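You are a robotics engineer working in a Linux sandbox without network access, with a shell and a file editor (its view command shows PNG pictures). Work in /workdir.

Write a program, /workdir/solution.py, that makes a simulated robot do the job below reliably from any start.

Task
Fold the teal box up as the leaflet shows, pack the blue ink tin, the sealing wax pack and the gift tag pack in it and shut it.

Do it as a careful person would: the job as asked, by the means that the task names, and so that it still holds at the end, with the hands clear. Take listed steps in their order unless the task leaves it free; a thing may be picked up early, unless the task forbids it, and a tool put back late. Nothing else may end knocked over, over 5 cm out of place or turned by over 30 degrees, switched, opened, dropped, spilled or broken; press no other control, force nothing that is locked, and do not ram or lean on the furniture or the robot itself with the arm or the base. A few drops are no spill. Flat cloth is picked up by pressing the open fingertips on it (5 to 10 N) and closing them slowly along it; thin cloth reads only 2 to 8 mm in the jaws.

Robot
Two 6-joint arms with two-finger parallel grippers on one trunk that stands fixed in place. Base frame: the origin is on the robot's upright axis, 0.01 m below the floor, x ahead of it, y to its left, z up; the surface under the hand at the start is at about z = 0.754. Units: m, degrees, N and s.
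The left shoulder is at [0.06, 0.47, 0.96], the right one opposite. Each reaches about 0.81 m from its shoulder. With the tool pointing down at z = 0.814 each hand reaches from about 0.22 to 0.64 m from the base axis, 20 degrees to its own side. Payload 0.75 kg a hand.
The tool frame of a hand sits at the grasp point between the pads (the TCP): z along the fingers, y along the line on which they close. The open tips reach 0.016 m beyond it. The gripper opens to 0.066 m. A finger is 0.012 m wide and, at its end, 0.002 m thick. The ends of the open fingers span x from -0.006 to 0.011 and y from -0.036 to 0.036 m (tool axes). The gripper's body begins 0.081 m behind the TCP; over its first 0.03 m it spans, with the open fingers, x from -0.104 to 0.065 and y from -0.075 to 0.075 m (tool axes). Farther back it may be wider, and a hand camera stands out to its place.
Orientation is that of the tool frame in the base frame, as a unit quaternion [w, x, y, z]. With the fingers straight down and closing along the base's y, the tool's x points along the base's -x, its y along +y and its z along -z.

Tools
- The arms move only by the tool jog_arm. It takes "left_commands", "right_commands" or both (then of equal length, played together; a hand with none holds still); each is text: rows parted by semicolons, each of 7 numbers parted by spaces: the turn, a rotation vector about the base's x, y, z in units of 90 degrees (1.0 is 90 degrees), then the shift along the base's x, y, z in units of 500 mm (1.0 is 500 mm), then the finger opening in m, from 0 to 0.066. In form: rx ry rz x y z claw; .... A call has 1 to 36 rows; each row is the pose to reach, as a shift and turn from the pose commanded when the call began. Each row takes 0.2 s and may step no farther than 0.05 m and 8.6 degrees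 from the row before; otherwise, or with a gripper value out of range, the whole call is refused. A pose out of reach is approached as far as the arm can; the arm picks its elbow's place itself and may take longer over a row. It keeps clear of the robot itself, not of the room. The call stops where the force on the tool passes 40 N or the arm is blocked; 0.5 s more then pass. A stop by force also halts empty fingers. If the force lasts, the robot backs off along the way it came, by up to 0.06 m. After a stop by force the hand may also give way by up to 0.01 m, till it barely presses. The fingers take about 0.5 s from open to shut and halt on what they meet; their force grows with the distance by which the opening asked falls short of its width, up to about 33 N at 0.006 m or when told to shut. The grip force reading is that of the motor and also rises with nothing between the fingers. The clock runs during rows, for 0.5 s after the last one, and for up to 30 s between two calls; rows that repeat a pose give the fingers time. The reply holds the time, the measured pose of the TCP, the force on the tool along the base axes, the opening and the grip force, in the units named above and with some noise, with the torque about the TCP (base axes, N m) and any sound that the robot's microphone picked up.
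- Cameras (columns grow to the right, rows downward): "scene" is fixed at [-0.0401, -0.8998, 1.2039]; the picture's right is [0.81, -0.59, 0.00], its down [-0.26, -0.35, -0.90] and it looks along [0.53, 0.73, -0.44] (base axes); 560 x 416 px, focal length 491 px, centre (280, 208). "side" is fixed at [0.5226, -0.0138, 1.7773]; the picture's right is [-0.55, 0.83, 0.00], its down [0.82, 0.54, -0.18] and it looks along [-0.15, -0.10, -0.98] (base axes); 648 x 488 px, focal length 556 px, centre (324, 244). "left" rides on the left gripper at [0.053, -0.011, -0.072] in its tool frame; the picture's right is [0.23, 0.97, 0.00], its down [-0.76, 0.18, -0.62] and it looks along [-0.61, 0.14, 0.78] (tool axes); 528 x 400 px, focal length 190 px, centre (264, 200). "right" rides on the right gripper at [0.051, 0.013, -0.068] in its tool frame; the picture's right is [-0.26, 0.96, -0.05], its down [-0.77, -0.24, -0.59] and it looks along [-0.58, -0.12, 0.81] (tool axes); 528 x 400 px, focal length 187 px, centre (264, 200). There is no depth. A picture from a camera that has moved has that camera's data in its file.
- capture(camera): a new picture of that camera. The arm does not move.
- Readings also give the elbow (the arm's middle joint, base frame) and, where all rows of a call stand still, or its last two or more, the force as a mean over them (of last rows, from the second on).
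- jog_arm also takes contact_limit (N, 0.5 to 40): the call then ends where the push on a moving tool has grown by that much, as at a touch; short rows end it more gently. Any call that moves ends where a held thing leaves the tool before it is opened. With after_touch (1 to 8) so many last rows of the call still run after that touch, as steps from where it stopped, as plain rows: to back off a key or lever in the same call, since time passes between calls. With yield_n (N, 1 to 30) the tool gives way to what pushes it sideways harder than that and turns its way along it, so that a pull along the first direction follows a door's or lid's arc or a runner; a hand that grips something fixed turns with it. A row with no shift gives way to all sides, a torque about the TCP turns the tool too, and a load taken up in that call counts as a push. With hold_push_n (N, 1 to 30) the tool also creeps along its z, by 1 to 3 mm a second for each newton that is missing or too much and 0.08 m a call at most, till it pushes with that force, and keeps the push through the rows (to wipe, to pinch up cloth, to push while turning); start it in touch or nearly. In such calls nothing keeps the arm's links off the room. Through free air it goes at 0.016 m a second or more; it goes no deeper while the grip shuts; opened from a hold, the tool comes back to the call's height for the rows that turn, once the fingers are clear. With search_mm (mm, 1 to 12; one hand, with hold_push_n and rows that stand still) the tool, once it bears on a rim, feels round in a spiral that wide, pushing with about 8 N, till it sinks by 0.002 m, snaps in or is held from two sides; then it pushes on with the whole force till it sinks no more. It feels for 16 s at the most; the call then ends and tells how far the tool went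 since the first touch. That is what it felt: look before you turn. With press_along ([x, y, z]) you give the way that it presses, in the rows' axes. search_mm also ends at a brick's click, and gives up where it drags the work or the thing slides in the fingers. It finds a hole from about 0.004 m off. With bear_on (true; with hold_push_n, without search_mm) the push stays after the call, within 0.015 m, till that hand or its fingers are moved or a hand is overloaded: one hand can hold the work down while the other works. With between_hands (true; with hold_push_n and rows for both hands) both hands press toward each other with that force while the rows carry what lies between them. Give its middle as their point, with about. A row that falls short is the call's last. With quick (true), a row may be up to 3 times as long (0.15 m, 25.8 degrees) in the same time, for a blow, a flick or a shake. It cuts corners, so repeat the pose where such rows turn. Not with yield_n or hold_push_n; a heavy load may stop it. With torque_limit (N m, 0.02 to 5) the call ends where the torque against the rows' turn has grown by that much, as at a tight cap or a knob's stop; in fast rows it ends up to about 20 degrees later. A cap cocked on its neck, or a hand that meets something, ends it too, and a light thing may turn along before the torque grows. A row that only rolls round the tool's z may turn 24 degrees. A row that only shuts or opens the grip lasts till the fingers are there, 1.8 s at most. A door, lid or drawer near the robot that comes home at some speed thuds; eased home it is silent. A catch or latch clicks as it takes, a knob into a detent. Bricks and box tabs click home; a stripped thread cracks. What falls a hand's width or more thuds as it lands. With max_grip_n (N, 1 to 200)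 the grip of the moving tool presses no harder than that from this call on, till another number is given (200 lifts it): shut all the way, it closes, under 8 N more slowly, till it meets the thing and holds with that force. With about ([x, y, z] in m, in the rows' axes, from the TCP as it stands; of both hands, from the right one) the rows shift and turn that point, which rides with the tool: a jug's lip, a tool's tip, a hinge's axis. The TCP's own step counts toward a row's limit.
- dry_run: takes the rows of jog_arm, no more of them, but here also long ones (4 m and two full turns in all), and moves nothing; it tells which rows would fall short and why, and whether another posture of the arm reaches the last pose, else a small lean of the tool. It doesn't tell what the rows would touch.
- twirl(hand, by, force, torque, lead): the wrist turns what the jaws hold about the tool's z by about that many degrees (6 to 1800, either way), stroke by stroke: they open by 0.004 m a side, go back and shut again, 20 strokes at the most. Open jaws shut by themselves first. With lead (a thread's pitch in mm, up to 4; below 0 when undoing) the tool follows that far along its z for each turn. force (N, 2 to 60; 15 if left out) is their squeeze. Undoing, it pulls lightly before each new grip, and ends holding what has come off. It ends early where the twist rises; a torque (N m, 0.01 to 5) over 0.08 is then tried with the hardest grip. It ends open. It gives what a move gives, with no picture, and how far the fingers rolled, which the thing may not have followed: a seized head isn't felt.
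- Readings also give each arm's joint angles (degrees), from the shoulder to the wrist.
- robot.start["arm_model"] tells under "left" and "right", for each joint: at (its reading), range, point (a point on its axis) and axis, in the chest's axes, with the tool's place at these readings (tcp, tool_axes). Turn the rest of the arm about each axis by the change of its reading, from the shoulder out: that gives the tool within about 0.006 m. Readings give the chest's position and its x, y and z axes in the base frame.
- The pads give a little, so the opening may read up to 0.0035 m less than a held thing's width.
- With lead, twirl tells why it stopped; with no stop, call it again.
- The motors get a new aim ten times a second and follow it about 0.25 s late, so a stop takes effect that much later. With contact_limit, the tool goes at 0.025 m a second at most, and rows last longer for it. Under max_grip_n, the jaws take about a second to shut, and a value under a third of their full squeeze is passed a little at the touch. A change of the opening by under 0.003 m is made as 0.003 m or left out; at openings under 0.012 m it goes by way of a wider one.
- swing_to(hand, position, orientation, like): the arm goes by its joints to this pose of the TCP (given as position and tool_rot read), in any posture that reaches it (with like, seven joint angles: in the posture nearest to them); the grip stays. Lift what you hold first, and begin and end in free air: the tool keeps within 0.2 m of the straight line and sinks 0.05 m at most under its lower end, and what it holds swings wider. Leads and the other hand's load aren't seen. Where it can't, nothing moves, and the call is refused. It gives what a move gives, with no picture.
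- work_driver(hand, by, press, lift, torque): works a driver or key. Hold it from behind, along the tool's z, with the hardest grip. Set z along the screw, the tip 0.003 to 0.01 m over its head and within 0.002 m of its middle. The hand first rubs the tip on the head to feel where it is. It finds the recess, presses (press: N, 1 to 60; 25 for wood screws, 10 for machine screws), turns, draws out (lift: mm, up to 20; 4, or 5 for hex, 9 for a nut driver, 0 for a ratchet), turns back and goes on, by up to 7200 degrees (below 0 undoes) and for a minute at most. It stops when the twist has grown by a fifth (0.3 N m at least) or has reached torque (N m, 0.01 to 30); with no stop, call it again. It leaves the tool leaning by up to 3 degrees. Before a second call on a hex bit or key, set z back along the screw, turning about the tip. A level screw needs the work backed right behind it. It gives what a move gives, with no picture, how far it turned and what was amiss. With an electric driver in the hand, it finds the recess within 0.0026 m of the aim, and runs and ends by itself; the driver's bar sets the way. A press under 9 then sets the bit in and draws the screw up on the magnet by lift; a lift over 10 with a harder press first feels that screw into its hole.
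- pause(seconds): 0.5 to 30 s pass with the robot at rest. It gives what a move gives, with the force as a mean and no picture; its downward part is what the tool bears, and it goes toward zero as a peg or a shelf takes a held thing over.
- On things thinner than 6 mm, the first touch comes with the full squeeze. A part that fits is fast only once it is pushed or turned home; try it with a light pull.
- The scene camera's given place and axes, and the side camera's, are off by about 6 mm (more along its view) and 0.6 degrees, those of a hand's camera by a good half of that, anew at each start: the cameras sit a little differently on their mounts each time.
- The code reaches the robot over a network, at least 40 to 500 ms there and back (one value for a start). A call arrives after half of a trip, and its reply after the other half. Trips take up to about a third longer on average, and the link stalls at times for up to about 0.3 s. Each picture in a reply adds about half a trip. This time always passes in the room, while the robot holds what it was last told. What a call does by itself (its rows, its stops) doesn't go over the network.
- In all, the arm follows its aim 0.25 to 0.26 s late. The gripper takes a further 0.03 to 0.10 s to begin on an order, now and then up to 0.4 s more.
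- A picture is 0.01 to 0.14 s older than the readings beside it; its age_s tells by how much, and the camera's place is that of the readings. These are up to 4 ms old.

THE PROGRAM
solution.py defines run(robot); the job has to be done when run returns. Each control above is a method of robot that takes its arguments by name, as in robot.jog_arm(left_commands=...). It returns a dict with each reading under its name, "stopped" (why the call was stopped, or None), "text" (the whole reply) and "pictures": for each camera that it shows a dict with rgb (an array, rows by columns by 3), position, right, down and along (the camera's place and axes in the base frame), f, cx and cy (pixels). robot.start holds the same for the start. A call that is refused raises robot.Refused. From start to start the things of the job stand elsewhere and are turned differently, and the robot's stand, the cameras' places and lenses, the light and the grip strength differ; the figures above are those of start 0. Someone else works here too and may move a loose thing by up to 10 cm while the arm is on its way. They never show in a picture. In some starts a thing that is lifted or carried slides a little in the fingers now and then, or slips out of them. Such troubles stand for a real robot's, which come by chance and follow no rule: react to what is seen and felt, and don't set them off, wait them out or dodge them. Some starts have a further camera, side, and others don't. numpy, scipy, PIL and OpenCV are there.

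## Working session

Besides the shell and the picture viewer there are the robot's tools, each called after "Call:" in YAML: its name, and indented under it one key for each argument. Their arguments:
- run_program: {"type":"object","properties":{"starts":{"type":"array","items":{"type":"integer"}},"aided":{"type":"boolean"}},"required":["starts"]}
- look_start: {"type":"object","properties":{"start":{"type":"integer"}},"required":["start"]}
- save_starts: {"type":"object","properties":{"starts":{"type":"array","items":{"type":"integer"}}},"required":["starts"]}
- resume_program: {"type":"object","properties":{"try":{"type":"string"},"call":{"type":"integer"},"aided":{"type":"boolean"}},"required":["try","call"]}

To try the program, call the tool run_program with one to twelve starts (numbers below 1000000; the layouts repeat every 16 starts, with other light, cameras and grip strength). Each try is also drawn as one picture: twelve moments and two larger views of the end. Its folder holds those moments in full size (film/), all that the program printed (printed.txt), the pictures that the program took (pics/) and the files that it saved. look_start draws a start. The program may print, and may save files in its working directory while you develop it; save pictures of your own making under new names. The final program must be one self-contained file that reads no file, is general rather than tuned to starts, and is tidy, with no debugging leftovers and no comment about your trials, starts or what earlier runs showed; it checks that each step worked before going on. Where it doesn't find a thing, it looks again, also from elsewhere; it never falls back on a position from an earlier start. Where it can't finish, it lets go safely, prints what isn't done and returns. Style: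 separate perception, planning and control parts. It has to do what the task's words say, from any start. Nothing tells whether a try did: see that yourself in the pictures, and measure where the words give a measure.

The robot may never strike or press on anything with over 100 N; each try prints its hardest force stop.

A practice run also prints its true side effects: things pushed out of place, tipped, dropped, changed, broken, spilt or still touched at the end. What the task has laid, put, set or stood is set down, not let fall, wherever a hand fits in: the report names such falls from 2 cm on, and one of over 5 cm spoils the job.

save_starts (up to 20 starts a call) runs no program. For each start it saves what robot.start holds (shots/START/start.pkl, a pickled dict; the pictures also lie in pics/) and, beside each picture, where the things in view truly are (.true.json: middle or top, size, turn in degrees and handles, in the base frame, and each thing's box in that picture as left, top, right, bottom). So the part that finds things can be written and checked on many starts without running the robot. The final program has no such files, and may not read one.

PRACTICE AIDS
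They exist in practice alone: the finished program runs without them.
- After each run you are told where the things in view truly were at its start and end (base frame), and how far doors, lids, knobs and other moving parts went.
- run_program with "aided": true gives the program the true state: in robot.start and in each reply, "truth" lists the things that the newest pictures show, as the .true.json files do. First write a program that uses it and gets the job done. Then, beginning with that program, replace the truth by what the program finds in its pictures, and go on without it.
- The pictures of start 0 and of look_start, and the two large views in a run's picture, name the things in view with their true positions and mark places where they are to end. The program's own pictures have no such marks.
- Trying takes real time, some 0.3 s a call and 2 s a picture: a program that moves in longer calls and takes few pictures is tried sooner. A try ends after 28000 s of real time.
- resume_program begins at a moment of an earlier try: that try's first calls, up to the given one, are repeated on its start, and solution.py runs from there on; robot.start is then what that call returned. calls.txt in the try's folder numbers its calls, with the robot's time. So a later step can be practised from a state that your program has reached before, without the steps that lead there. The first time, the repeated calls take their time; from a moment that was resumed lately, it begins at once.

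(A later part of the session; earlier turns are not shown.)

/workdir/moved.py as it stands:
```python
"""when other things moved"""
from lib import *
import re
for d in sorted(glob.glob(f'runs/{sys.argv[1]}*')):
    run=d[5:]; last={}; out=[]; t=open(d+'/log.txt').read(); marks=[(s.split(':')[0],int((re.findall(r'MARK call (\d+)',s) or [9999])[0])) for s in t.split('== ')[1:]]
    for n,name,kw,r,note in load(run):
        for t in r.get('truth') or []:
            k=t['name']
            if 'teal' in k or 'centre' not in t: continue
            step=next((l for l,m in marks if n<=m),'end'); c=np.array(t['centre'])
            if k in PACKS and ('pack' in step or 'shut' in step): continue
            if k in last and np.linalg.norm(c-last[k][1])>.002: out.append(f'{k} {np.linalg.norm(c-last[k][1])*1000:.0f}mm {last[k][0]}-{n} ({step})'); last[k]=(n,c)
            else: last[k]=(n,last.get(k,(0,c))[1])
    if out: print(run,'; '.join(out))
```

```bash
cd /workdir && cat src/a_geometry.py src/b_blank.py src/b_hand.py
```

```text
import re
from contextlib import suppress
from functools import partial
from itertools import product

import cv2
import numpy as np
from scipy.spatial.distance import cdist
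from scipy.spatial.transform import Rotation

# ======================================================================================
# Geometry and kinematics
# ======================================================================================

MM = 0.001
EX, EY, EZ = np.eye(3)


def vec(*values):
    return np.array(values, float)


def unit(v):
    return np.asarray(v, float) / np.linalg.norm(v)


def rot(rotvec):
    """Rotation matrix of a rotation vector (radians)."""
    return cv2.Rodrigues(np.asarray(rotvec, float))[0]


def rotvec(matrix):
    return Rotation.from_matrix(matrix).as_rotvec()


def turn(axis, degrees):
    """Rotation about a unit axis. Like most helpers here, it also takes stacks of values."""
    x, y, z = axis
    k = np.array([[0, -z, y], [z, 0, -x], [-y, x, 0]])
    angle = np.radians(degrees)[..., None, None]
    return np.eye(3) + np.sin(angle) * k + (1 - np.cos(angle)) * (k @ k)


def pose(rotation=None, position=None):
    """A 4 x 4 rigid transform."""
    t = np.zeros((np.shape(rotation)[:-2] or np.shape(position)[:-1]) + (4, 4)) + np.eye(4)
    if rotation is not None:
        t[..., :3, :3] = rotation
    if position is not None:
        t[..., :3, 3] = position
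    return t


def shift(offset):
    return pose(None, offset)


def inverse(t):
    return np.linalg.inv(t)


def apply(t, points):
    """Points taken through a transform, or through each of a stack of them."""
    offset = t[..., :3, 3] if np.ndim(points) == 1 else t[..., None, :3, 3]
    return points @ t[..., :3, :3].swapaxes(-1, -2) + offset


def between(a, b, s):
    """The pose at the fraction s of the way from a to b."""
    r = rot(s * rotvec(b[:3, :3] @ a[:3, :3].T)) @ a[:3, :3]
    return pose(r, a[:3, 3] + s * (b[:3, 3] - a[:3, 3]))


def gap(a, b):
    """Distance (m) and angle (degrees) between two poses."""
    return (np.linalg.norm(a[:3, 3] - b[:3, 3]),
            np.degrees(np.linalg.norm(rotvec(b[:3, :3] @ a[:3, :3].T))))


def level_pose(x, y, z, yaw):
    return pose(turn(EZ, yaw), np.stack(np.broadcast_arrays(x, y, z), -1))


def polar(radius, degrees):
    return radius * vec(np.cos(np.radians(degrees)), np.sin(np.radians(degrees)))


def bearing(v):
    return np.degrees(np.arctan2(v[1], v[0]))


def cut(a, b, step):
    """A line in pieces of at most that length, each as (middle, half of its vector)."""
    count = int(np.linalg.norm(b - a) / step) + 1
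    return [(a + (b - a) * (k + 0.5) / count, (b - a) / (2 * count)) for k in range(count)]


class Solid:
    """Convex parts, given by the middles and half vectors of short pieces of their edges."""

    def __init__(self, points, halves, parts):
        self.points, self.halves, self.parts = points, halves, parts

    @staticmethod
    def of(prisms, step):
        """Each prism is a pair of rings of corners."""
        pieces, parts = [], []
        for low, high in prisms:
            edges = [*zip(low, high), *zip(low, np.roll(low, 1, 0)),
                     *zip(high, np.roll(high, 1, 0))]
            new = [piece for a, b in edges for piece in cut(a, b, step)]
            new += [(corner, np.zeros(3)) for corner in (*low, *high)]
            parts.append(len(pieces) + np.arange(len(new)))
            pieces += new
        return Solid(*np.array(pieces).transpose(1, 0, 2), parts)

    def placed(self, t):
        return Solid(apply(t, self.points), self.halves @ t[:3, :3].T, self.parts)

    def blemishes(self, eye):
        return np.zeros((0, 4, 3))


def block(xs, ys, zs):
    """An upright prism between these limits."""
    ring = [(xs[0], ys[0]), (xs[1], ys[0]), (xs[1], ys[1]), (xs[0], ys[1])]
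    return np.array([[(x, y, z) for x, y in ring] for z in zs], float)


class Kinematics:
    """One arm: waist, shoulder, elbow, forearm roll, wrist pitch, wrist roll (degrees)."""

    UPPER = vec(0.05955, 0, 0.3)
    FOREARM = 0.3
    HAND = 0.1997
    TOOL_AXES = np.array([[0, 0, 1.0], [0, 1, 0], [-1, 0, 0]])
    JOINTS = [0, 1, 3, 4, 5, 6]

    def __init__(self, model):
        self.shoulder = np.array(model["point"][1]) + vec(0, 0, 0.96)
        self.low, self.high = np.array(model["range"])[self.JOINTS].T

    def chain(self, q):
        """Tool pose, and a point on and the direction of each joint's axis."""
        q = np.moveaxis(q, -1, 0)
        waist = turn(EZ, q[0])
        elbow = self.shoulder + waist @ turn(EY, q[1]) @ self.UPPER
        fore = waist @ turn(EY, q[1] + q[2] - 90) @ turn(EX, q[3])
        wrist = elbow + fore @ EX * self.FOREARM
        hand = fore @ turn(EY, q[4]) @ turn(EX, q[5])
        shoulder = np.zeros_like(elbow) + self.shoulder
        return (pose(hand @ self.TOOL_AXES, wrist + hand @ EX * self.HAND),
                np.stack([shoulder, shoulder, elbow, wrist, wrist, wrist], -2),
                np.stack([waist @ EZ, waist @ EY, waist @ EY, fore @ EX, fore @ EY, hand @ EX], -2))

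    def forward(self, q):
        return self.chain(q)[0]

    def inverse(self, tool):
        """Joint angles with the elbow up and the wrist bent down."""
        hand = tool[..., :3, :3] @ self.TOOL_AXES.T
        x, y, z = np.moveaxis(tool[..., :3, 3] - hand @ EX * self.HAND - self.shoulder, -1, 0)
        upper, lean = np.linalg.norm(self.UPPER), np.arctan2(self.UPPER[0], self.UPPER[2])
        far = np.clip(np.sqrt(x * x + y * y + z * z), 0.05, upper + self.FOREARM - 1e-4)
        bend = np.arccos((far ** 2 - upper ** 2 - self.FOREARM ** 2) / (2 * upper * self.FOREARM))
        rise = np.arctan2(self.FOREARM * np.sin(bend), upper + self.FOREARM * np.cos(bend))
        q = np.degrees([np.arctan2(y, x), np.arctan2(np.hypot(x, y), z) - rise - lean, bend + lean])
        m = turn(EY, 90 - q[1] - q[2]) @ turn(EZ, -q[0]) @ hand
        twist, pitch, roll = np.degrees([np.arctan2(m[..., 1, 0], -m[..., 2, 0]),
                                         np.arccos(np.clip(m[..., 0, 0], -1, 1)),
                                         np.arctan2(m[..., 0, 1], m[..., 0, 2])])
        return np.stack([*q, twist, pitch, (twist + roll + 180) % 360 - 180 - twist], -1)

# ======================================================================================
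# The box blank (millimetres). The box frame stands on the table under the floor's middle;
# its y points to the front wall, its x to the far side wall.
# ======================================================================================

CARD = 3.0


class Panel:
    """A rigid piece of the blank: its flat outline and the crease that it hangs on."""

    def __init__(self, parent, crease, heading, depth, outline):
        self.parent, self.depth = parent, depth
        self.outline = np.array(outline, float)
        # x runs from the crease into the flat panel, y along the crease
        self.crease = pose(turn(EZ, heading), vec(*crease, CARD / 2) * MM)
        self.to_crease = inverse(self.crease)

    def folded(self, angle):
        return self.crease @ pose(turn(EY, -angle)) @ self.to_crease


def both_halves(half):
    return half + [(-x, y) for x, y in half[::-1]]


def make_panels():
    panels = {
        "floor": Panel(None, (0, 0), 0, 0, both_halves([(94, -81.6), (94, 81.6)])),
        "front wall": Panel("floor", (0, 81.6), 90, 52.9, both_halves([(94, 81.6), (94, 134.5)])),
        "wall top": Panel("front wall", (0, 134.5), 90, 6.8,
                          both_halves([(91, 134.5), (91, 141.3)])),
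        "inner wall": Panel("wall top", (0, 141.3), 90, 50.5,
                            both_halves([(90.8, 141.3), (87.5, 191.8)])),
        "back wall": Panel("floor", (0, -81.6), -90, 53.6,
                           both_halves([(93.5, -135.2), (93.5, -81.6)])),
        "lid": Panel("back wall", (0, -135.2), -90, 153,
                     both_halves([(89.3, -288.2), (89.3, -135.2)])),
        "lid flap": Panel("lid", (0, -288.2), -90, 43.8, both_halves([(73, -332), (83, -288.2)])),
    }
    ear = np.array([(96.8, 78.3), (145, 78.3), (144, 120), (135, 137.9), (96.8, 137.9)])
    wall = np.array([(94, -78.3), (146.5, -78.3), (146.5, 78.3), (94, 78.3)])
    wing = np.array([(89.3, -280), (133.5, -263), (133.5, -190), (129, -179), (120, -164),
                     (107, -149), (94, -140.5), (89.3, -139)])
    for side, s in (("far", 1), ("near", -1)):
        heading = 90 - 90 * s
        panels[side + " side"] = Panel("floor", (94 * s, 0), heading, 52.5, (wall * (s, 1))[::s])
        panels[side + " wing"] = Panel("lid", (89.3 * s, -222), heading, 44.2, (wing * (s, 1))[::s])
        for end, e in (("front", 1), ("back", -1)):
            panels[f"{side} {end} ear"] = Panel(side + " side", (121 * s, 78.3 * e), 90 * e, 59.6,
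                                                (ear * (s, e))[::s * e])
    return panels


PANELS = make_panels()
NAMES = list(PANELS)
FRONT, BACK = ("front wall", "wall top", "inner wall"), ("back wall", "lid", "lid flap")
TAB = np.array([(35, 191.8), (68, 191.8), (65, 194.8), (38, 194.8)])
SLOT = np.array([(33.7, 72.6), (69.2, 72.6), (69.2, 77), (33.7, 77)])


class Sheet:
    """The flat blank as points along its edges, and as a map of the panels (1 px = 1 mm)."""

    ORIGIN = vec(160, 340)

    def __init__(self):
        pieces = [(k, panel.outline) for k, panel in enumerate(PANELS.values())]
        pieces += [(NAMES.index(name), (outline * (s, 1))[::s])
                   for name, outline in (("inner wall", TAB), ("floor", SLOT)) for s in (1, -1)]
        self.map = np.full((550, 320), 255, np.uint8)
        for k, outline in pieces:
            cv2.fillConvexPoly(self.map, np.int32(np.round(outline + self.ORIGIN)), k)
        rows = [(piece, k, *middle, *half) for piece, (k, outline) in enumerate(pieces)
                for a, b in zip(outline, np.roll(outline, -1, 0)) for middle, half in cut(a, b, 7)]
        rows = np.array(rows * 2)
        count = len(rows) // 2
        self.parts = [np.flatnonzero(rows[:, 0] == piece) for piece in range(len(pieces))]
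        self.panel = rows[:, 1].astype(int)
        self.points = np.c_[rows[:, 2:4], np.repeat([0, CARD], count)] * MM
        self.halves = np.c_[rows[:, 4:6], np.zeros(2 * count)] * MM
        outward = np.cross(self.halves, EZ)
        self.outward = outward / np.linalg.norm(outward, axis=1, keepdims=True)
        self.lower_cut = np.flatnonzero(self.at(self.points + 2 * MM * self.outward)[:count] == 255)
        self.upper_cut = self.lower_cut + count

    def at(self, points):
        """Which panel lies at these flat coordinates (m)."""
        cell = np.clip(np.round(points[..., :2] / MM + self.ORIGIN), 0, (319, 549)).astype(int)
        return self.map[cell[..., 1], cell[..., 0]]


SHEET = Sheet()


class Box(Solid):
    """Where the blank is, and how far each crease is folded (degrees)."""

    def __init__(self, frame, angles=None):
        self.frame = frame
        self.angles = {**dict.fromkeys(NAMES[1:], 0.0), **(angles or {})}
        self.place = {"floor": frame}     # takes a panel's flat coordinates to the base frame
        for name, angle in self.angles.items():
            self.place[name] = self.place[PANELS[name].parent] @ PANELS[name].folded(angle)
        self.places = np.array(list(self.place.values()))
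        super().__init__(self.turned(SHEET.points) + self.places[SHEET.panel, :3, 3],
                         self.turned(SHEET.halves), SHEET.parts)

    def turned(self, vectors):
        return np.einsum("nij,nj->ni", self.places[SHEET.panel, :3, :3], vectors)

    def folded(self, angles):
        return Box(self.frame, {**self.angles, **angles})

    def moved(self, frame):
        return Box(frame, self.angles)

    def crease(self, name):
        """The frame of a panel's crease, fixed to the panel's parent."""
        return self.place[PANELS[name].parent] @ PANELS[name].crease

    def hides(self, points, eye):
        """Whether card lies between each of these points and the eye."""
        local = (np.vstack([points, eye]) - self.places[:, None, :3, 3]) @ self.places[:, :3, :3]
        start, ray = local[:, :-1], local[:, -1:] - local[:, :-1]
        way = (CARD / 2 * MM - start[..., 2]) / (ray[..., 2] + 1e-9)
        met = SHEET.at(start + way[..., None] * ray) == np.arange(len(NAMES))[:, None]
        return (met & (way > 0.003) & (way < 1)).any(0)

    def blemishes(self, eye):
        """The cut edges and slots in sight from there, as quadrangles: they are not teal."""
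        low, high = self.points[SHEET.lower_cut], self.points[SHEET.upper_cut]
        half = self.halves[SHEET.lower_cut]
        facing = (self.turned(SHEET.outward)[SHEET.lower_cut] * (eye - low)).sum(1) > 0
        quads = np.stack([low - half, low + half, high + half, high - half], 1)[facing]
        if self.angles["front wall"] < 80:
            slots = [apply(self.frame, np.c_[SLOT * (s, 1), [CARD] * 4] * MM) for s in (1, -1)]
            quads = np.vstack([quads, slots])
        return quads[~self.hides(quads.mean(1), eye)]


class Kind:
    """A thing to pack: its usual size, the hue of its edges, and where in the box it goes.

    With a heel it is set down one long edge first, which brings the wrist nearer to the shoulder.
    """

    def __init__(self, size, tint, slot, heel=0):
        self.size, self.tint, self.heel = vec(*size) * MM, vec(*tint), heel
        self.slot = level_pose(slot[0] * MM, slot[1] * MM, CARD * MM, slot[2])


PACKS = {"blue ink tin": Kind((70, 48, 18), (0, -1.6, 1.6), (-35, 17, 90)),
         "sealing wax pack": Kind((98, 30, 18), (1, -1, 0), (10, -52, 0), 20),
         "gift tag pack": Kind((80, 45, 18), (0, 1, -1), (35, 17, 90))}


class Pack(Solid):
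    """One of the things to pack. Its frame lies in its bottom, with x along its length."""

    def __init__(self, name, frame, size):
        self.name, self.frame, self.size = name, frame, size
        super().__init__(apply(frame, BRICK.points * size), (BRICK.halves * size) @ frame[:3, :3].T,
                         BRICK.parts)

    def moved(self, frame):
        return Pack(self.name, frame, self.size)


BRICK = Solid.of([block((-0.5, 0.5), (-0.5, 0.5), (0, 1))], 0.08)


# ======================================================================================
# The shape of a hand, in the tool frame
# ======================================================================================

OPEN = 0.066
TIP = shift(vec(3.6, 0, 16) * MM)     # the middle between the fingertips
FINGER_END = np.array([[(-1.3, 0.1, 16), (8.7, 0.2, 16), (8.4, 2, 16), (-1.3, 2, 16)],
                       [(-15.4, 4, -24), (19.5, 3.3, -24), (16.6, 19.3, -24), (-15, 19, -24)]]) * MM
FINGER_MIDDLE = np.array([FINGER_END[1], block((-28, 28), (4, 24), (-40, -40))[0] * MM])
FINGER_ROOT = block((-28, 28), (4, 24), (-72, -40)) * MM
HAND_BODY = Solid.of([block(*limits) * MM for limits in (
    ((-18, 18), (-73, 73), (-98, -72)),        # rail
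    ((18, 62), (-24, 24), (-100, -68)),        # camera
    ((-110, -38), (-25, 25), (-140, -95)),     # bracket
    ((-38, 38), (-38, 38), (-235, -95)))], 0.02)
SHELF = Solid.of([block((-0.1, 0.165), (-0.7, 0.7), (0.765, 0.822))], 0.02)     # of the trunk


class Fingers:
    """Both fingers, or parts of them, at any opening."""

    def __init__(self, prisms, step):
        self.shut = Solid.of([prism * (1, side, 1) for side in (1, -1) for prism in prisms], step)

    def at(self, width):
        shift = np.sign(self.shut.points) * EY * width / 2
        return Solid(self.shut.points + shift, self.shut.halves, self.shut.parts)


FINGERS = Fingers([FINGER_END, FINGER_MIDDLE, FINGER_ROOT], 0.015)
FINGER_ENDS = Fingers([FINGER_END], 0.002)


class HandPoints:
    """Points on the edges of a whole hand, or only on its corners."""

    def __init__(self, corners_only):
        solids = HAND_BODY, FINGERS.shut
        keep = ~np.vstack([solid.halves for solid in solids]).any(1) | (not corners_only)
        self.shut = np.vstack([solid.points for solid in solids])[keep] - TIP[:3, 3]
        self.spread = np.vstack([0 * HAND_BODY.points, np.sign(FINGERS.shut.points) * EY / 2])[keep]

    def at(self, mark):
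        return apply(mark.tip, self.shut + np.asarray(mark.width)[..., None, None] * self.spread)


HAND_CORNERS, HAND_EDGES = HandPoints(True), HandPoints(False)
```

```bash
cd /workdir && cat src/d_perception.py
```

```text
# ======================================================================================
# Perception
# ======================================================================================

def camera_pose(picture):
    axes = np.array([picture["right"], picture["down"], picture["along"]]).T
    return pose(Rotation.from_matrix(axes).as_matrix(), picture["position"])


def sample(image, pixels):
    """Values at an (n, m, 2) array of pixel positions; NaN outside the picture."""
    return cv2.remap(image, pixels.astype(np.float32), None, cv2.INTER_LINEAR,
                     borderValue=(np.nan,) * 3)


class View:
    """A picture and the place that it was taken from."""

    NEAR = 0.015

    def __init__(self, picture):
        self.rgb = cv2.GaussianBlur(picture["rgb"].astype(np.float32), (0, 0), 0.7) + 4
        self.hue = self.rgb / self.rgb.sum(2, keepdims=True)
        self.teal = 1 - 3 * self.hue[..., 0]
        self.focal, self.centre = picture["f"], vec(picture["cx"], picture["cy"]) - 0.5
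        self.pose = camera_pose(picture)
        self.hidden = np.zeros(self.teal.shape, bool)
        self.field = None      # 1 on the thing sought, -1 or less beside it, NaN where hidden

    def hide(self, solid):
        self.hidden |= cv2.dilate(self.paint(solid), np.ones((11, 11), np.uint8)) > 0

    def seek(self, image, beside, on):
        """Look for a thing by its value in this image, and by that of its background."""
        field = np.clip(2 * (image - beside) / (on - beside) - 1, -2, 1)
        self.field = np.where(self.hidden, np.nan, field).astype(np.float32)

    def project(self, points):
        local = (points - self.pose[:3, 3]) @ self.pose[:3, :3]
        return self.centre + self.focal * local[..., :2] / np.maximum(local[..., 2:], 1e-3)

    def ahead(self, points):
        return (points - self.pose[:3, 3]) @ self.pose[:3, 2] > self.NEAR

    def on_level(self, pixels, z):
        """Where the rays through these pixels meet that height."""
        rays = np.c_[(pixels - self.centre) / self.focal, np.ones(len(pixels))]
        rays = rays @ self.pose[:3, :3].T
        return self.pose[:3, 3] + rays * (z - self.pose[2, 3]) / np.minimum(rays[:, 2:], -1e-3)

    def paint(self, solid, scale=1):
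        """The pixels where the solid would show its colour."""
        def corners(points):
            return np.int32(((self.project(points) + 0.5) * scale - 0.5) * 8)
        mask = np.zeros(np.multiply(self.teal.shape, scale), np.uint8)
        pixels, ahead = corners(solid.points), self.ahead(solid.points)
        for part in solid.parts:
            if ahead[part].sum() > 2:
                cv2.fillConvexPoly(mask, cv2.convexHull(pixels[part[ahead[part]]]), 1, shift=3)
        quads = solid.blemishes(self.pose[:3, 3])
        for quad in corners(quads[self.ahead(quads).all(1)]):
            cv2.fillConvexPoly(mask, quad, 0, shift=3)
        return mask

    def overlap(self, solid):
        return np.nansum(self.field[self.paint(solid) > 0])

    def outline(self, solid):
        """The solid's points that lie on an edge in the picture, and the outward normals there."""
        pixels = self.project(solid.points)
        along = self.project(solid.points + solid.halves) - pixels
        normals = along[:, ::-1] * (1, -1) / (np.linalg.norm(along, axis=1, keepdims=True) + 1e-9)
        probes = (np.array([pixels - 0.7 * normals, pixels + 0.7 * normals]) + 0.5) * 3 - 0.5
        inner, outer = cv2.remap(self.paint(solid, 3), probes.astype(np.float32), None,
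                                 cv2.INTER_NEAREST, borderMode=cv2.BORDER_REPLICATE).astype(int)
        seen = np.isfinite(sample(self.field, pixels[None])[0]) & self.ahead(solid.points)
        index = np.flatnonzero((inner != outer) & seen)
        return index, pixels[index], (normals * (inner - outer)[:, None])[index]

    def match(self, solid, reach):
        """Search along the normals: point numbers, edge pixels, normals, and which were found."""
        index, pixels, normals = self.outline(solid)
        if not len(index):
            return index, pixels, normals, np.zeros(0, bool)
        steps = np.arange(-reach - 2, reach + 2.1, 0.5)
        values = sample(self.field, pixels[:, None] + normals[:, None] * steps[:, None])
        drop, steps = np.nan_to_num(values[:, :-4] - values[:, 4:], nan=-1), steps[2:-2]
        before, here, after = drop[:, :-2], drop[:, 1:-1], drop[:, 2:]
        peaks = np.where((here >= before) & (here > after) & (np.minimum(before, after) > 0),
                         np.minimum(here, 1), 0)
        best = np.arange(len(index)), np.argmax(peaks / (1 + (steps[1:-1] / reach) ** 2), 1)
        a, b, c = before[best], here[best], after[best]
        offsets = steps[1:-1][best[1]] + 0.25 * (a - c) / np.minimum(a - 2 * b + c, -1e-6)
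        return index, pixels + normals * offsets[:, None], normals, peaks[best] > 0.4


def fit_edges(views, model, spread, reaches):
    """The parameters that lay a model's edges on those in the pictures.

    model(x) returns the solid, and may set the views' poses. spread is how far each parameter is
    likely to be from zero. Also returns, for each view, the share of the edges that were met.
    """
    x = np.zeros(len(spread))
    for reach in reaches:
        solid = model(x)
        matches = [view.match(solid, reach) for view in views]
        found = np.concatenate([match[3] for match in matches])
        miss = edge_misses(views, solid, matches)
        slopes = np.array([edge_misses(views, model(x + 0.01 * step), matches) - miss
                           for step in np.diag(spread)]) / 0.01
        change = np.zeros(len(x))
        for _ in range(10):
            weighted = slopes * 0.1 * found / ((reach / 5) ** 2 + (miss + change @ slopes) ** 2)
            change = -np.linalg.solve(weighted @ slopes.T + np.eye(len(x)),
                                      weighted @ miss + x / spread)
        x = x + change * spread
    met = found & (np.abs(edge_misses(views, model(x), matches)) < 1.5)
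    ends = np.cumsum([len(match[0]) for match in matches])[:-1]
    return x, np.array([part.sum() / (len(part) + 5) for part in np.split(met, ends)])


def edge_misses(views, solid, matches):
    return np.concatenate([((view.project(solid.points[index]) - pixels) * normals).sum(1)
                           for view, (index, pixels, normals, _) in zip(views, matches)])


def climb(score, steps, halvings):
    """The parameters with the best score near zero, by ever finer steps in each."""
    x, best = np.zeros(len(steps)), score(np.zeros(len(steps)))
    for k in range(halvings + 1):
        moves = np.vstack([np.diag(steps), -np.diag(steps)]) / 2 ** k
        for _ in range(12):
            last = best
            for move in moves:
                value = score(x + move)
                if value > best:
                    x, best = x + move, value
            if best == last:
                break
    return x


class Grid:
    """The table as a picture from above: rows along x, columns along y."""

    STEP, CORNER, SHAPE = 0.004, vec(0.05, -0.8), (200, 375)

    @classmethod
    def points(cls, z):
        xy = np.indices(cls.SHAPE).transpose(1, 2, 0) * cls.STEP + cls.CORNER
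        return np.dstack([xy, np.full(cls.SHAPE, z)])

    @classmethod
    def of(cls, view, image, z):
        points = cls.points(z)
        image = np.where(view.hidden, np.nan, image).astype(np.float32)
        return sample(image, np.where(view.ahead(points)[..., None], view.project(points), -9))

    @classmethod
    def cells(cls, points):
        cell = np.round((points[..., :2] - cls.CORNER) / cls.STEP).astype(int)
        return tuple(np.moveaxis(np.clip(cell, 0, np.subtract(cls.SHAPE, 1)), -1, 0))

    @classmethod
    def tops(cls, solid):
        """The z of the highest part of the solid over each cell; 0 beside it."""
        tops = np.zeros(cls.SHAPE, np.float32)
        cells, z = np.int32(cls.cells(solid.points)).T[:, ::-1], solid.points[:, 2]
        terraces = [(top, part[z[part] > top - 0.03]) for part in solid.parts
                    for top in np.arange(z[part].max(), z[part].min() - MM, -0.03)]
        for top, part in sorted(terraces, key=lambda terrace: terrace[0]):
            cv2.fillConvexPoly(tops, cv2.convexHull(cells[part]), top)
        return tops

    @classmethod
    def distances(cls, mask):
        """How far each cell is from the marked ones; negative among them."""
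        outside, inside = (cv2.distanceTransform(np.uint8(m), cv2.DIST_L2, 5).clip(0.5, 999)
                           for m in (~mask, mask))
        return (outside - inside) * cls.STEP


def disc(radius):
    return cv2.getStructuringElement(cv2.MORPH_ELLIPSE, (2 * radius + 1,) * 2)


def quantile(maps, share):
    """For each cell, over those maps that show it."""
    ordered = np.sort(maps, 0)
    rank = np.ceil((np.isfinite(ordered).sum(0) - 1).clip(0) * share - 0.49).astype(int)
    return np.take_along_axis(ordered, rank[None], 0)[0]


def spot(evidence, thing, yaws, band):
    """The thing, moved to where the evidence best fills a band (cells) inside its outline."""
    points, best, found = Grid.points(thing.frame[2, 3]), 0.55, None
    evidence = np.clip(np.nan_to_num(evidence), -1, 1).astype(np.float32)
    size = int(np.linalg.norm(thing.points - thing.frame[:3, 3], axis=1).max() / Grid.STEP) + 5
    for yaw in yaws:
        inside = np.float32(Grid.tops(thing.moved(level_pose(*points[size, size], yaw))) > 0)
        inside = inside[:2 * size + 1, :2 * size + 1]
        on = inside - cv2.erode(inside, np.ones((3, 3)), iterations=band)
        off = cv2.dilate(inside, disc(4)) - on
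        fit = cv2.filter2D(evidence, -1, on / on.sum() - off / off.sum(),
                           borderType=cv2.BORDER_REPLICATE)
        if fit.max() > best:
            best = fit.max()
            found = thing.moved(level_pose(*points.reshape(-1, 3)[fit.argmax()], yaw))
    return found


def spot_box(views, box):
    maps = [np.clip((Grid.of(view, view.teal, box.frame[2, 3]) - 0.15) / 0.08, -1, 1)
            for view in views]
    return spot(np.nansum(maps, 0), box, range(-75, 76, 3), 99)


class Eye:
    """The camera on one hand."""

    SPREAD = np.r_[[2] * 6, [0.005] * 3, [0.006] * 2, [0.006] * 3]

    def __init__(self, arm, picture):
        self.arm = arm
        self.given = inverse(arm.tool) @ camera_pose(picture)
        self.offset, self.twist = np.zeros(3), np.zeros(3)     # by which the given mount is off
        self.table, self.card = 0.0, 0.3                      # their tealness in this camera

    def mount(self):
        return TIP @ pose(rot(self.twist)) @ shift(self.offset - TIP[:3, 3]) @ self.given

    def view(self, picture):
        view = View(picture)
        view.eye, view.opening = self, self.arm.opening
        view.q = self.arm.kin.inverse(view.pose @ inverse(self.given))
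        return self.prepare(view)

    def prepare(self, view):
        view.pose, view.hidden = self.mount(), np.zeros_like(view.hidden)
        view.hide(FINGERS.at(view.opening))
        self.locate(view)
        view.hide(SHELF)
        view.seek(view.teal, self.table, self.card)
        return view

    def locate(self, view):
        view.pose = self.arm.true_tool(view.q) @ self.mount()

    def find_fingers(self, views):
        """Correct the mount by where the open fingers stand in the pictures."""
        view, fingers = views[0], FINGER_ENDS.at(views[0].opening)
        light = np.percentile([v.rgb.mean(2) for v in views], 70, axis=0)
        view.pose = self.given
        on = view.paint(fingers) > 0
        ends = fingers.points[fingers.points[:, 2] > -0.008]
        near = view.paint(Solid(ends, None, [np.arange(len(ends))]))
        view.hidden = cv2.dilate(near, np.ones((31, 31), np.uint8)) == 0
        view.seek(light, np.percentile(light[~on & ~view.hidden], 40), np.median(light[on]))

        def model(x):
            return fingers.placed(shift(-x))
        self.offset = fit_edges([view], model, vec(5, 5, 5) * MM, (10, 6, 4, 2, 2))[0]

    def learn_colours(self, views, box):
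        kernel, card, table = np.ones((9, 9), np.uint8), [], []
        for view in views:
            mask = view.paint(box)
            rim = cv2.dilate(mask, kernel, iterations=2) > cv2.dilate(mask, kernel)
            card += [view.teal[(cv2.erode(mask, kernel) > 0) & ~view.hidden]]
            table += [view.teal[rim & ~view.hidden]]
        self.card, self.table = np.median(np.concatenate(card)), np.median(np.concatenate(table))


def calibrate(eyes, views, rough):
    """Fit both arms' errors and the flat blank's place to pictures of it from many postures."""
    def model(x):
        for eye, errors in zip(eyes, x[4:].reshape(len(eyes), -1)):
            eye.arm.calibration, eye.twist = errors[:11], errors[11:]
        for view in views:
            view.eye.locate(view)
        return rough.moved(rough.frame @ level_pose(*x[:4]))

    for eye in eyes:
        eye.find_fingers([view for view in views if view.eye is eye])
    for view in views:
        view.eye.prepare(view)
    rough = slide_to_fit(views[::3], rough)
    for eye in eyes:
        eye.learn_colours([view for view in views if view.eye is eye], rough)
    for view in views:
        view.eye.prepare(view)
    spread = np.r_[0.03, 0.03, 0.01, 5, np.tile(Eye.SPREAD, len(eyes))]
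    x, met = fit_edges(views, model, spread, (30, 22, 15, 10, 6, 3, 2, 2))
    box = model(x)
    for eye in eyes:
        eye.learn_colours([view for view in views if view.eye is eye], box)
    return box, met


def slide_to_fit(views, box):
    def moved(x):
        return box.moved(box.frame @ level_pose(x[0], x[1], 0, x[2]))
    return moved(climb(lambda x: overlap(views, moved(x)), (0.016, 0.016, 6), 3))


def overlap(views, solid):
    return sum(view.overlap(solid) for view in views)


def sweep(name, low, high):
    return [{name: angle} for angle in np.arange(low, high + 1, 3)]


def track(views, box, guesses, anywhere=False):
    """The box as these pictures show it, and the share of its edges that were met.

    Each guess gives angles for the creases that may have changed much.
    """
    def refold(box):
        return max(map(box.folded, guesses), key=partial(overlap, views))

    def refine(box):
        def model(x):
            angles = {name: box.angles[name] + change for name, change in zip(names, x[3:])}
            return Box(box.frame @ level_pose(x[0], x[1], 0, x[2]), {**box.angles, **angles})
        x, met = fit_edges(views, model, np.r_[0.01, 0.01, 3, [3] * len(names)], (8, 5, 3, 2))
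        return model(x), met.mean()

    parents = {PANELS[name].parent for name in guesses[0]}
    names = [name for name in box.angles
             if name in guesses[0] or name in parents or PANELS[name].parent in guesses[0]]
    firsts = [box, slide_to_fit(views, box), anywhere and spot_box(views, box)]
    return max((refine(refold(slide_to_fit(views, refold(first)))) for first in firsts if first),
               key=lambda fit: fit[1])


def seek_pack(view, name):
    """A pack is known by its coloured edges."""
    tint = np.where(view.hidden, 1, view.hue @ PACKS[name].tint)
    view.seek(cv2.morphologyEx(tint, cv2.MORPH_TOPHAT, disc(10)), 0.02, 0.12)


def spot_pack(views, name, room):
    """A pack's rough place on the table, or None."""
    points, maps = Grid.points(room.z + 0.019), []
    for view in views:
        seek_pack(view, name)
        ray = view.pose[:3, 3] - points
        steep = np.hypot(ray[..., 0], ray[..., 1]) < 0.9 * ray[..., 2]
        maps.append(np.where(steep, Grid.of(view, view.field, room.z + 0.019), np.nan))
    evidence = np.where(room.to_edge > -0.03, np.nan_to_num(quantile(maps, 0.7), nan=-1), -1)
    return spot(evidence, Pack(name, shift((room.z + 0.003) * EZ), PACKS[name].size),
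                range(0, 180, 5), 2)


def measure_pack(views, rough, size_known=False):
    """A spotted pack's exact place and size, and the share of its edges that were met."""
    def model(x):
        return Pack(rough.name, rough.frame @ level_pose(*x[:4]), rough.size + x[4:])
    for view in views:
        seek_pack(view, rough.name)
    unsure = 0.01 * MM if size_known else MM
    spread = np.r_[0.01, 0.01, 2 * unsure, 8, vec(5, 4, 1) * unsure]
    x, met = fit_edges(views, model, spread, (12, 8, 5, 3, 2))
    return model(x), met.max()


class Room:
    """Maps of the table: where it ends, and what stands on it."""

    SLOPE = polar(1, 35)      # the one tall thing near the work is the leaflet, which leans back
    TRAY, PACK = 0.014, 0.023

    def __init__(self, views, box):
        self.z = box.frame[2, 3]
        self.free = self.bare_table(views, box)
        hull = cv2.convexHull(cv2.findNonZero(np.uint8(self.free)))
        self.to_edge = -Grid.distances(cv2.fillConvexPoly(np.uint8(self.free), hull, 1) > 0)
        self.first_seen = {}
        self.note([])

    def bare_table(self, views, box):
        """The cells round the blank that have the table's colour in most views."""
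        to_blank = Grid.distances(Grid.tops(box) > 0)
        rim, maps = (to_blank > 0.008) & (to_blank < 0.025), []
        for eye in {view.eye for view in views}:
            seen = np.array([[Grid.of(view, image, self.z)
                              for image in (view.hue @ vec(-1, 1, 0), np.log(view.rgb[..., 1]))]
                             for view in views if view.eye is eye])
            maps += list(seen - np.nanmedian(seen[..., rim], (0, 2))[:, None, None])
        green, light = quantile(maps, 0.7)
        free = (green > -0.02) & (green < 0.04) & (light > -0.6) | (to_blank < 0.008)
        free = cv2.morphologyEx(cv2.medianBlur(np.uint8(free), 5), cv2.MORPH_OPEN, disc(3))
        patches = cv2.connectedComponents(free)[1]
        return patches == patches[Grid.cells(box.frame[:3, 3])]

    def note(self, packs):
        """What the packs first lie on is their tray; all other things count as tall."""
        def distances(group):
            return Grid.distances(sum(map(Grid.tops, group), np.zeros(Grid.SHAPE)) > 0)
        self.first_seen = {**{pack.name: pack for pack in packs}, **self.first_seen}
        self.to_packs = distances(packs)
        taken, by_packs = ~self.free & (self.to_edge > 0), distances(self.first_seen.values()) < 0.09
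        self.to_tray = Grid.distances(taken & by_packs)
        self.to_tall = Grid.distances(~self.free & ~by_packs & (np.cumsum(self.free, 0) > 15))

    def clearance(self, points, low_things=True):
        """How far these points are from the things on the table."""
        cells, height = Grid.cells(points), points[..., 2] - self.z
        clear = self.SLOPE[0] * self.to_tall[cells] + self.SLOPE[1] * height
        if low_things:
            for beside, top in ((self.to_tray, self.TRAY), (self.to_packs, self.PACK)):
                clear = np.minimum(clear, np.maximum(beside[cells], 2 * (height - top)))
        return clear

    def tops(self):
        tall = -self.to_tall * self.SLOPE[0] / self.SLOPE[1]
        low = self.PACK * (np.minimum(self.to_tray, self.to_packs) < 0)
        return self.z + np.maximum(tall.clip(0, 0.3), low)
```

```bash
cd /workdir && cat exp/dev.py exp/a.py; cat seg sum; ./sum 074; ./py moved.py 074
```

```text
# ---- development harness (not part of the final program)
import pickle, os, time, glob, traceback
np.set_printoptions(precision=1,suppress=True,linewidth=200)
import builtins
def print(*a,**k):
    with open('log.txt','a') as f: builtins.print(*a,file=f,**k)
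class Rec:
    def __init__(self, robot):
        self._r=robot; self.start=robot.start; self.Refused=robot.Refused; self.n=self.bad=0; self.truth={}
        self._f=open('log.pkl','wb'); self._dump('start',{},robot.start); self.last=robot.start
    def _dump(self,name,kw,r):
        self.now={t['name'].replace('teal box ','').replace('left','far').replace('right','near').replace('lid wing','wing'):t for t in r.get('truth') or []}; self.truth.update(self.now)
        q=dict(r); q['pictures']={k:{a:b for a,b in v.items() if a!='rgb' or name=='start'} for k,v in r.get('pictures',{}).items()}
        pickle.dump((self.n,name,kw,q,None),self._f); self._f.flush()
    def note(self,kind,data): pickle.dump((self.n,kind,{},{},data),self._f); self._f.flush()
    def __getattr__(self,name):
        f=getattr(self._r,name)
        def g(**kw):
            self.n+=1
            try: r=f(**kw)
            except self.Refused as e: print(self.n,'REFUSED',name,str(e)[:200]); raise
            self._dump(name,kw,r); self.last=r; self.bad+='out of reach' in r['text']
            if self.bad==6: self.bad+=1; raise RuntimeError('too many out of reach')
            for l in r['text'].split('\n'):
                if any(k in l for k in ('stopped','out of reach','heard')): print('   !',self.n,l.replace('approached as far as the arm can','').split(';')[0].split('(the readings')[0][:150],flush=True)
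            return r
        return g
REF={'teal box':('centre',0,0),'back wall':('pivot',0,-81.6),'front wall':('pivot',0,81.6),'far side':('pivot',94,0),'near side':('pivot',-94,0),'inside':('top',0,-1.8)}
def short(n): return ''.join(w[0] for w in n.split()).upper() if ' ' in n and 'wing' not in n else n[0]+'wing' if 'wing' in n else n
def true_frame(T,z):
    pts=[(complex(*r[1:])/1000,complex(*T[n][r[0]][:2])) for n,r in REF.items() if n in T]
    if len(pts)<2: return None
    a,b=np.array(pts).T
    ang=np.angle(np.sum((b-b.mean())*np.conj(a-a.mean()))+(0.004*np.exp(1j*np.radians(T['teal box']['yaw']+180)) if 'teal box' in T else 0)); o=b.mean()-a.mean()*np.exp(1j*ang)
    return pose(rot(EZ*ang),[o.real,o.imag,z])
_track=track; _choose=choose; J=None; VERBOSE=set(); SNAP=set(); STOP_AFTER=None
def track(views,box,unsure,**kw):
    new,met=_track(views,box,unsure,**kw); r=J.robot; r.note('track',(len(views),box.frame,box.angles,unsure,new.frame,new.angles,met))
    B=true_frame(r.now,box.frame[2,3]); d=inverse(box.frame)@new.frame; s=('  %d met' if len(views)>1 else '  %d glimpse')%r.n+' %.2f moved %.0f %.0f %.0f'%(met,*(d[:2,3]*1000),bearing(d[:2,0]))
    if B is not None: e=inverse(B)@new.frame; s+=' err %.0f %.0f %.1f'%(*(e[:2,3]*1000),bearing(e[:2,0]))
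    for n,a in new.angles.items():
        t=r.truth.get(n,{}).get('now',np.nan)
        if n in unsure[0] or (abs(a-t)>7 and n in r.now): s+=' %s %.0f/%.0f'%(short(n),a,t)
    print(s,flush=True); return new,met
_calibrate=calibrate
def calibrate(*a):
    box,met=_calibrate(*a); print('survey met',(met*100).astype(int)); return box,met
_measure=measure_pack
def measure_pack(views,rough,**kw):
    new,met=_measure(views,rough,**kw); r=J.robot; r.note('measure',(len(views),rough.name,rough.frame,rough.size,new.frame,new.size,met)); d=inverse(rough.frame)@new.frame; t=r.now.get(rough.name)
    s='  %d pack met %.2f moved %.0f %.0f %.0f size %s'%(r.n,met,*(d[:2,3]*1000),bearing(d[:2,0]),(new.size*1000).round())
    if t: s+=' err %s %.0f'%((-apply(inverse(new.frame),np.array(t['centre']))*1000+new.size[2]*500*EZ).round(),(bearing(new.frame[:2,0])-t.get('yaw',0)+90)%180-90)+(' tilt %s'%t['tilt'] if t.get('tilt') else '')
    d=inverse(J.box.frame@PACKS[rough.name].slot)@new.frame
    if np.abs(d[:3,3]).max()<.03: s+=' slot %.0f %.0f %.0f'%(*(d[:2,3]*1000),(bearing(d[:2,0])+90)%180-90)
    print(s,flush=True); return new,met
def choose(plans,room,options=STAY):
    p,m,l=_choose(plans,room,options); F=m@J.box.frame
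    print(' [%s%d %.0f%s]'%(p.arm.name[0],plans.index(p),l*1000,'' if np.allclose(m,np.eye(4)) else ' -> %.0f %.0f %.0f'%(*(F[:2,3]*1000),bearing(F[:2,0]))),end=''); return p,m,l
_run=Hands.run; shown={}
def say(label,arm=None):
    r=J.robot; s=''
    for n,t in r.now.items():
        if 'now' in t and abs(shown.get(n,0)-t['now'])>1.2: shown[n]=t['now']; s+=' %s=%.0f'%(short(n),t['now'])
    B=true_frame(r.now,J.box.frame[2,3])
    if B is not None: d=inverse(J.box.frame)@B; s+=' | box %.0f %.0f %.0f'%(*(d[:2,3]*1000),bearing(d[:2,0]))+(' tilt %s'%r.now['teal box']['tilt'] if r.now.get('teal box',{}).get('tilt') else '')
    if arm: R=J.box.frame[:3,:3].T; s+=' | %s e %.0f %.0f %.0f w%.0f g%.0f F %.0f %.0f %.0f'%(arm.name[0],*(R@(arm.tip-arm.goal.tip)[:3,3]*1000),arm.opening*1000,r.last.get(arm.name+'_grasp_force',0),*(R@arm.force))
    print('    ',r.n,label,s,flush=True)
def _vrun(self,move):
    _run(self,move)
    if any(v in J.label for v in SNAP): J.robot.capture(camera='scene')
    if any(v in J.label for v in VERBOSE): say('',move.arm)
Hands.run=_vrun
def plain(o,skip): return {k:((v.tip,v.width,v.press) if isinstance(v,Mark) else v) for k,v in o.__dict__.items() if k not in skip}
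def key(r): return '%.1f_%.3f'%(r['t'],r['left_position'][0]+r['right_position'][1])
def checkpoint(k):
    r=J.hands.take(J.robot.pause(seconds=0.5))
    pickle.dump(dict(k=k,n=J.robot.n,arms=[plain(a,('kin',)) for a in J.hands.arms],eyes=[plain(e,('arm',)) for e in J.eyes.values()],box=(J.box.frame,J.box.angles),room={**J.room.__dict__,'first_seen':{n:(p.frame,p.size) for n,p in J.room.first_seen.items()}},
        packs={n:p and (p.frame,p.size) for n,p in J.packs.items()}),open('state_%s.pkl'%key(r),'wb')); print('MARK call',J.robot.n,'t',r['t'],flush=True)
def run(robot):
    global J
    robot=Rec(robot); k=0
    if robot.start.get('t',0)>0:
        st=pickle.load(open(sorted(glob.glob('/workdir/runs/*/state_%s.pkl'%key(robot.start)))[-1],'rb')); k=st['k']; robot.n=st['n']
        z=pickle.load(open('/workdir/shots/0/start.pkl','rb')); robot.start={'arm_model':z['arm_model'],**robot.start,'pictures':z['pictures']}
        J=Job(robot)
        for a,d,e in zip(J.hands.arms,st['arms'],st['eyes']): a.__dict__.update(d); a.goal=Mark(*a.goal); J.eyes[a].__dict__.update(e)
        J.box=Box(*st['box']); J.room=Room.__new__(Room); J.room.__dict__.update(st['room']); J.packs={n:p and Pack(n,*p) for n,p in st['packs'].items()}
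        J.room.first_seen={n:Pack(n,*p) for n,p in st['room']['first_seen'].items()}; J.room.note([p for p in J.packs.values() if p])
    else: J=Job(robot)
    try:
        for k,(J.label,step) in list(enumerate(J.steps()))[k:]:
            print('==',J.label,end=': '); step()
            if k==0: print('z %.4f'%J.room.z,[(n[:4],p and (p.frame[:2,3]*1000).round()) for n,p in J.packs.items()])
            checkpoint(k+1)
            if STOP_AFTER and STOP_AFTER in J.label: break
    except Exception as e: print('\nFAILED',traceback.format_exc()[-700:] if not isinstance(e,Unfinished) else e)
    J.let_go(); builtins.print(J.label,'|',open('log.txt').read()[-120:])
VERBOSE={'pack','shut','lock','back wall'}; SNAP={'lock','shut'}
#!/bin/bash
# seg RUNPREFIX START PATTERN : the log of one step
awk -v p="$3" '/^==/{on=($0~p)} on' runs/$1*_start$2/log.txt | sed -e 's/  */ /g' -e 's/-0 /0 /g' | cut -c1-${W:-150}
#!/usr/bin/env python3
"""short summary of the newest batch (or given prefix): tries per step, troubles"""
import sys,glob,re
pre=sys.argv[1] if len(sys.argv)>1 else sorted(glob.glob('runs/*'))[-1].split('/')[1][:3]
for d in sorted(glob.glob(f'runs/{pre}*'),key=lambda d:int(d.split('start')[1])):
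    try: t=open(d+'/log.txt').read()
    except OSError: print(d,'no log'); continue
    out=[]
    for s in t.split('== ')[1:]:
        name=''.join(w[0] for w in s.split(':')[0].split() if w not in('the','fold','in','up'))
        ch=re.findall(r'\[[lr]\d+ (-?\d+)( ->)?',s); g=len(re.findall('glimpse',s)); sl=sum(bool(c[1]) for c in ch)
        lee=min([int(c[0]) for c in ch],default=99); bang=len(re.findall(r'! .*(stopped|reach)',s)); m=re.search(r'MARK call (\d+)',s)
        out.append(f"{name}:{g-sl}"+(f"+{sl}s" if sl else '')+(f" L{lee}" if lee<8 else '')+(f" !{bang}" if bang else '')+(f" @{m.group(1)}" if m and '-m' in sys.argv else ''))
    ts=re.findall(r't ([\d.]+)\n',t); f=t.split('FAILED')[1].strip()[-200:] if 'FAILED' in t else 'ok'
    print(d[5:],'|'.join(out),'=>',f,ts[-1] if ts else '')
074_start19 fb:0|s:11+2s L-46 !2|fbe:1|nbe:1|ffe:1+1s|nfe:1|sfw:1|lfw:2+2s !2|lw:12+1s|lf:5 !1|bw:3+2s|pbit:1|pswp:1+1s|pgtp:1|sl:1+1s => the box can't be made out 1817.0
074_start21 fb:0|s:15+4s L-31 !3|fbe:1|nbe:1|ffe:1+1s|nfe:1+1s|sfw:1|lfw:2+1s !2|lw:12+2s !1|lf:4|bw:1+1s|pbit:1 L3|pswp:1+1s|pgtp:1|sl:3+1s => ok 1736.5
074_start23 fb:0|s:11 !2|fbe:1|nbe:1+1s|ffe:1+1s|nfe:1+1s|sfw:1|lfw:1+1s L7 !1|lw:11+2s L7|lf:4|bw:1+1s|pbit:1+1s|pswp:1+1s|pgtp:1+1s|sl:8+11s !11 => the lid doesn't stay shut 1428.5
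074_start24 fb:0|s:9+2s !5|fbe:1|nbe:1|ffe:1+1s|nfe:1|sfw:1|lfw:0+2s !2|lw:9+3s !1|lf:3|bw:1+1s|pbit:1|pswp:1+1s !1|pgtp:1|sl:6+3s => the box can't be made out 1401.1
074_start26 fb:0|s:11+1s L-4 !2|fbe:1+1s|nbe:1|ffe:1|nfe:1+1s L0|sfw:1+1s|lfw:1+1s|lw:10+2s|lf:4|bw:1+1s|pbit:1|pswp:1+1s L6|pgtp:1+1s|sl:2+1s => ok 1594.6
074_start27 fb:0|s:18+3s L-39 !1|fbe:1+1s|nbe:1+1s|ffe:1|nfe:1 L0|sfw:1+1s|lfw:1+1s|lw:14+3s|lf:3|bw:1+1s|pbit:1+1s|pswp:1+1s|pgtp:1|sl:2+1s => ok 1932.8
074_start28 fb:0|s:13+3s L-67 !3|fbe:1+1s|nbe:1|ffe:1+1s|nfe:1+1s|sfw:1+1s|lfw:0+1s L-27 => the hands have no room for it 864.0
074_start29 fb:0|s:11+3s L-63 !1|fbe:1|nbe:1|ffe:1|nfe:1+1s|sfw:1|lfw:1+1s !1|lw:10+2s !1|lf:5+1s|bw:1+1s|pbit:1 !1|pswp:1|pgtp:1|sl:6+1s => ok 2057.2
074_start30 fb:0|s:5+1s L5 !3 => the box can't be made out 89.7
074_start31 fb:0|s:10+1s L-3|fbe:1|nbe:1+1s|ffe:1 L6|nfe:1+1s|sfw:1|lfw:1+1s !1|lw:11+3s L7 !2|lf:3|bw:1+1s|pbit:1|pswp:1+1s|pgtp:1|sl:2 => ok 1395.9
074_start21 box leaflet 8mm 155-163 (fold the sides up); box leaflet 16mm 164-172 (fold the sides up); blue ink tin 384mm 715-889 (end); sealing wax pack 422mm 715-889 (end); gift tag pack 344mm 715-889 (end)
074_start23 picking tray 4mm 655-656 (pack the gift tag pack); picking tray 3mm 676-697 (shut the lid); picking tray 12mm 698-711 (shut the lid); picking tray 11mm 711-723 (shut the lid); picking tray 10mm 723-735 (shut the lid); picking tray 10mm 748-760 (shut the lid); picking tray 9mm 760-772 (shut the lid); picking tray 8mm 772-784 (shut the lid); picking tray 4mm 797-809 (shut the lid); picking tray 12mm 809-826 (shut the lid)
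074_start24 blue ink tin 5mm 153-154 (fold the sides up); sealing wax pack 4mm 153-154 (fold the sides up); gift tag pack 2mm 153-154 (fold the sides up); blue ink tin 3mm 162-163 (fold the sides up); sealing wax pack 2mm 171-172 (fold the sides up); blue ink tin 3mm 172-173 (fold the sides up); sealing wax pack 2mm 172-173 (fold the sides up); gift tag pack 2mm 172-173 (fold the sides up); picking tray 8mm 51-188 (fold the far back ear in); picking tray 13mm 707-723 (shut the lid); picking tray 3mm 886-902 (shut the lid)
074_start26 gift tag pack 2mm 450-451 (fold the lid's wings); blue ink tin 3mm 461-462 (fold the lid's wings); sealing wax pack 2mm 461-462 (fold the lid's wings); gift tag pack 2mm 469-470 (fold the lid's wings); sealing wax pack 2mm 470-471 (fold the lid's wings); blue ink tin 2mm 479-480 (fold the lid's wings); gift tag pack 2mm 489-490 (fold the lid's wings); sealing wax pack 2mm 500-501 (fold the lid's flap); gift tag pack 2mm 501-502 (fold the lid's flap); picking tray 9mm 376-503 (fold the lid's flap); blue ink tin 5mm 512-513 (fold the lid's flap); sealing wax pack 4mm 512-513 (fold the lid's flap); gift tag pack 3mm 512-513 (fold the lid's flap); picking tray 3mm 504-514 (fold the lid's flap); blue ink tin 12mm 520-521 (fold the lid's flap); sealing wax pack 6mm 520-521 (fold the lid's flap); gift tag pack 7mm 520-521 (fold the lid's flap); picking tray 11mm 515-523 (fold the lid's flap); blue ink tin 173mm 560-712 (end); sealing wax pack 319mm 560-712 (end); gift tag pack 353mm 560-712 (end)
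074_start27 box leaflet 2mm 53-54 (fold the sides up); box leaflet 2mm 64-65 (fold the sides up); box leaflet 3mm 149-150 (fold the sides up); box leaflet 16mm 183-231 (fold the sides up); box leaflet 4mm 397-452 (lock the front wall); box leaflet 3mm 564-572 (fold the lid's wings); box leaflet 7mm 573-583 (fold the lid's wings); box leaflet 5mm 584-594 (fold the lid's wings); box leaflet 17mm 595-603 (fold the lid's wings); blue ink tin 337mm 689-838 (end); sealing wax pack 309mm 689-838 (end); gift tag pack 145mm 689-838 (end)
074_start29 box leaflet 10mm 125-126 (fold the sides up); box leaflet 25mm 129-192 (fold the far back ear in); blue ink tin 289mm 581-858 (end); sealing wax pack 350mm 581-858 (end); gift tag pack 357mm 581-858 (end)
074_start30 box leaflet 22mm 77-98 (fold the sides up)
074_start31 box leaflet 4mm 150-159 (fold the sides up); box leaflet 14mm 461-462 (fold the lid's wings); box leaflet 2mm 464-465 (fold the lid's wings); gift tag pack 2mm 515-516 (fold the lid's flap); blue ink tin 2mm 524-525 (fold the lid's flap); sealing wax pack 2mm 524-525 (fold the lid's flap); picking tray 2mm 523-525 (fold the lid's flap); blue ink tin 343mm 554-682 (end); sealing wax pack 297mm 554-682 (end); gift tag pack 135mm 554-682 (end)
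```

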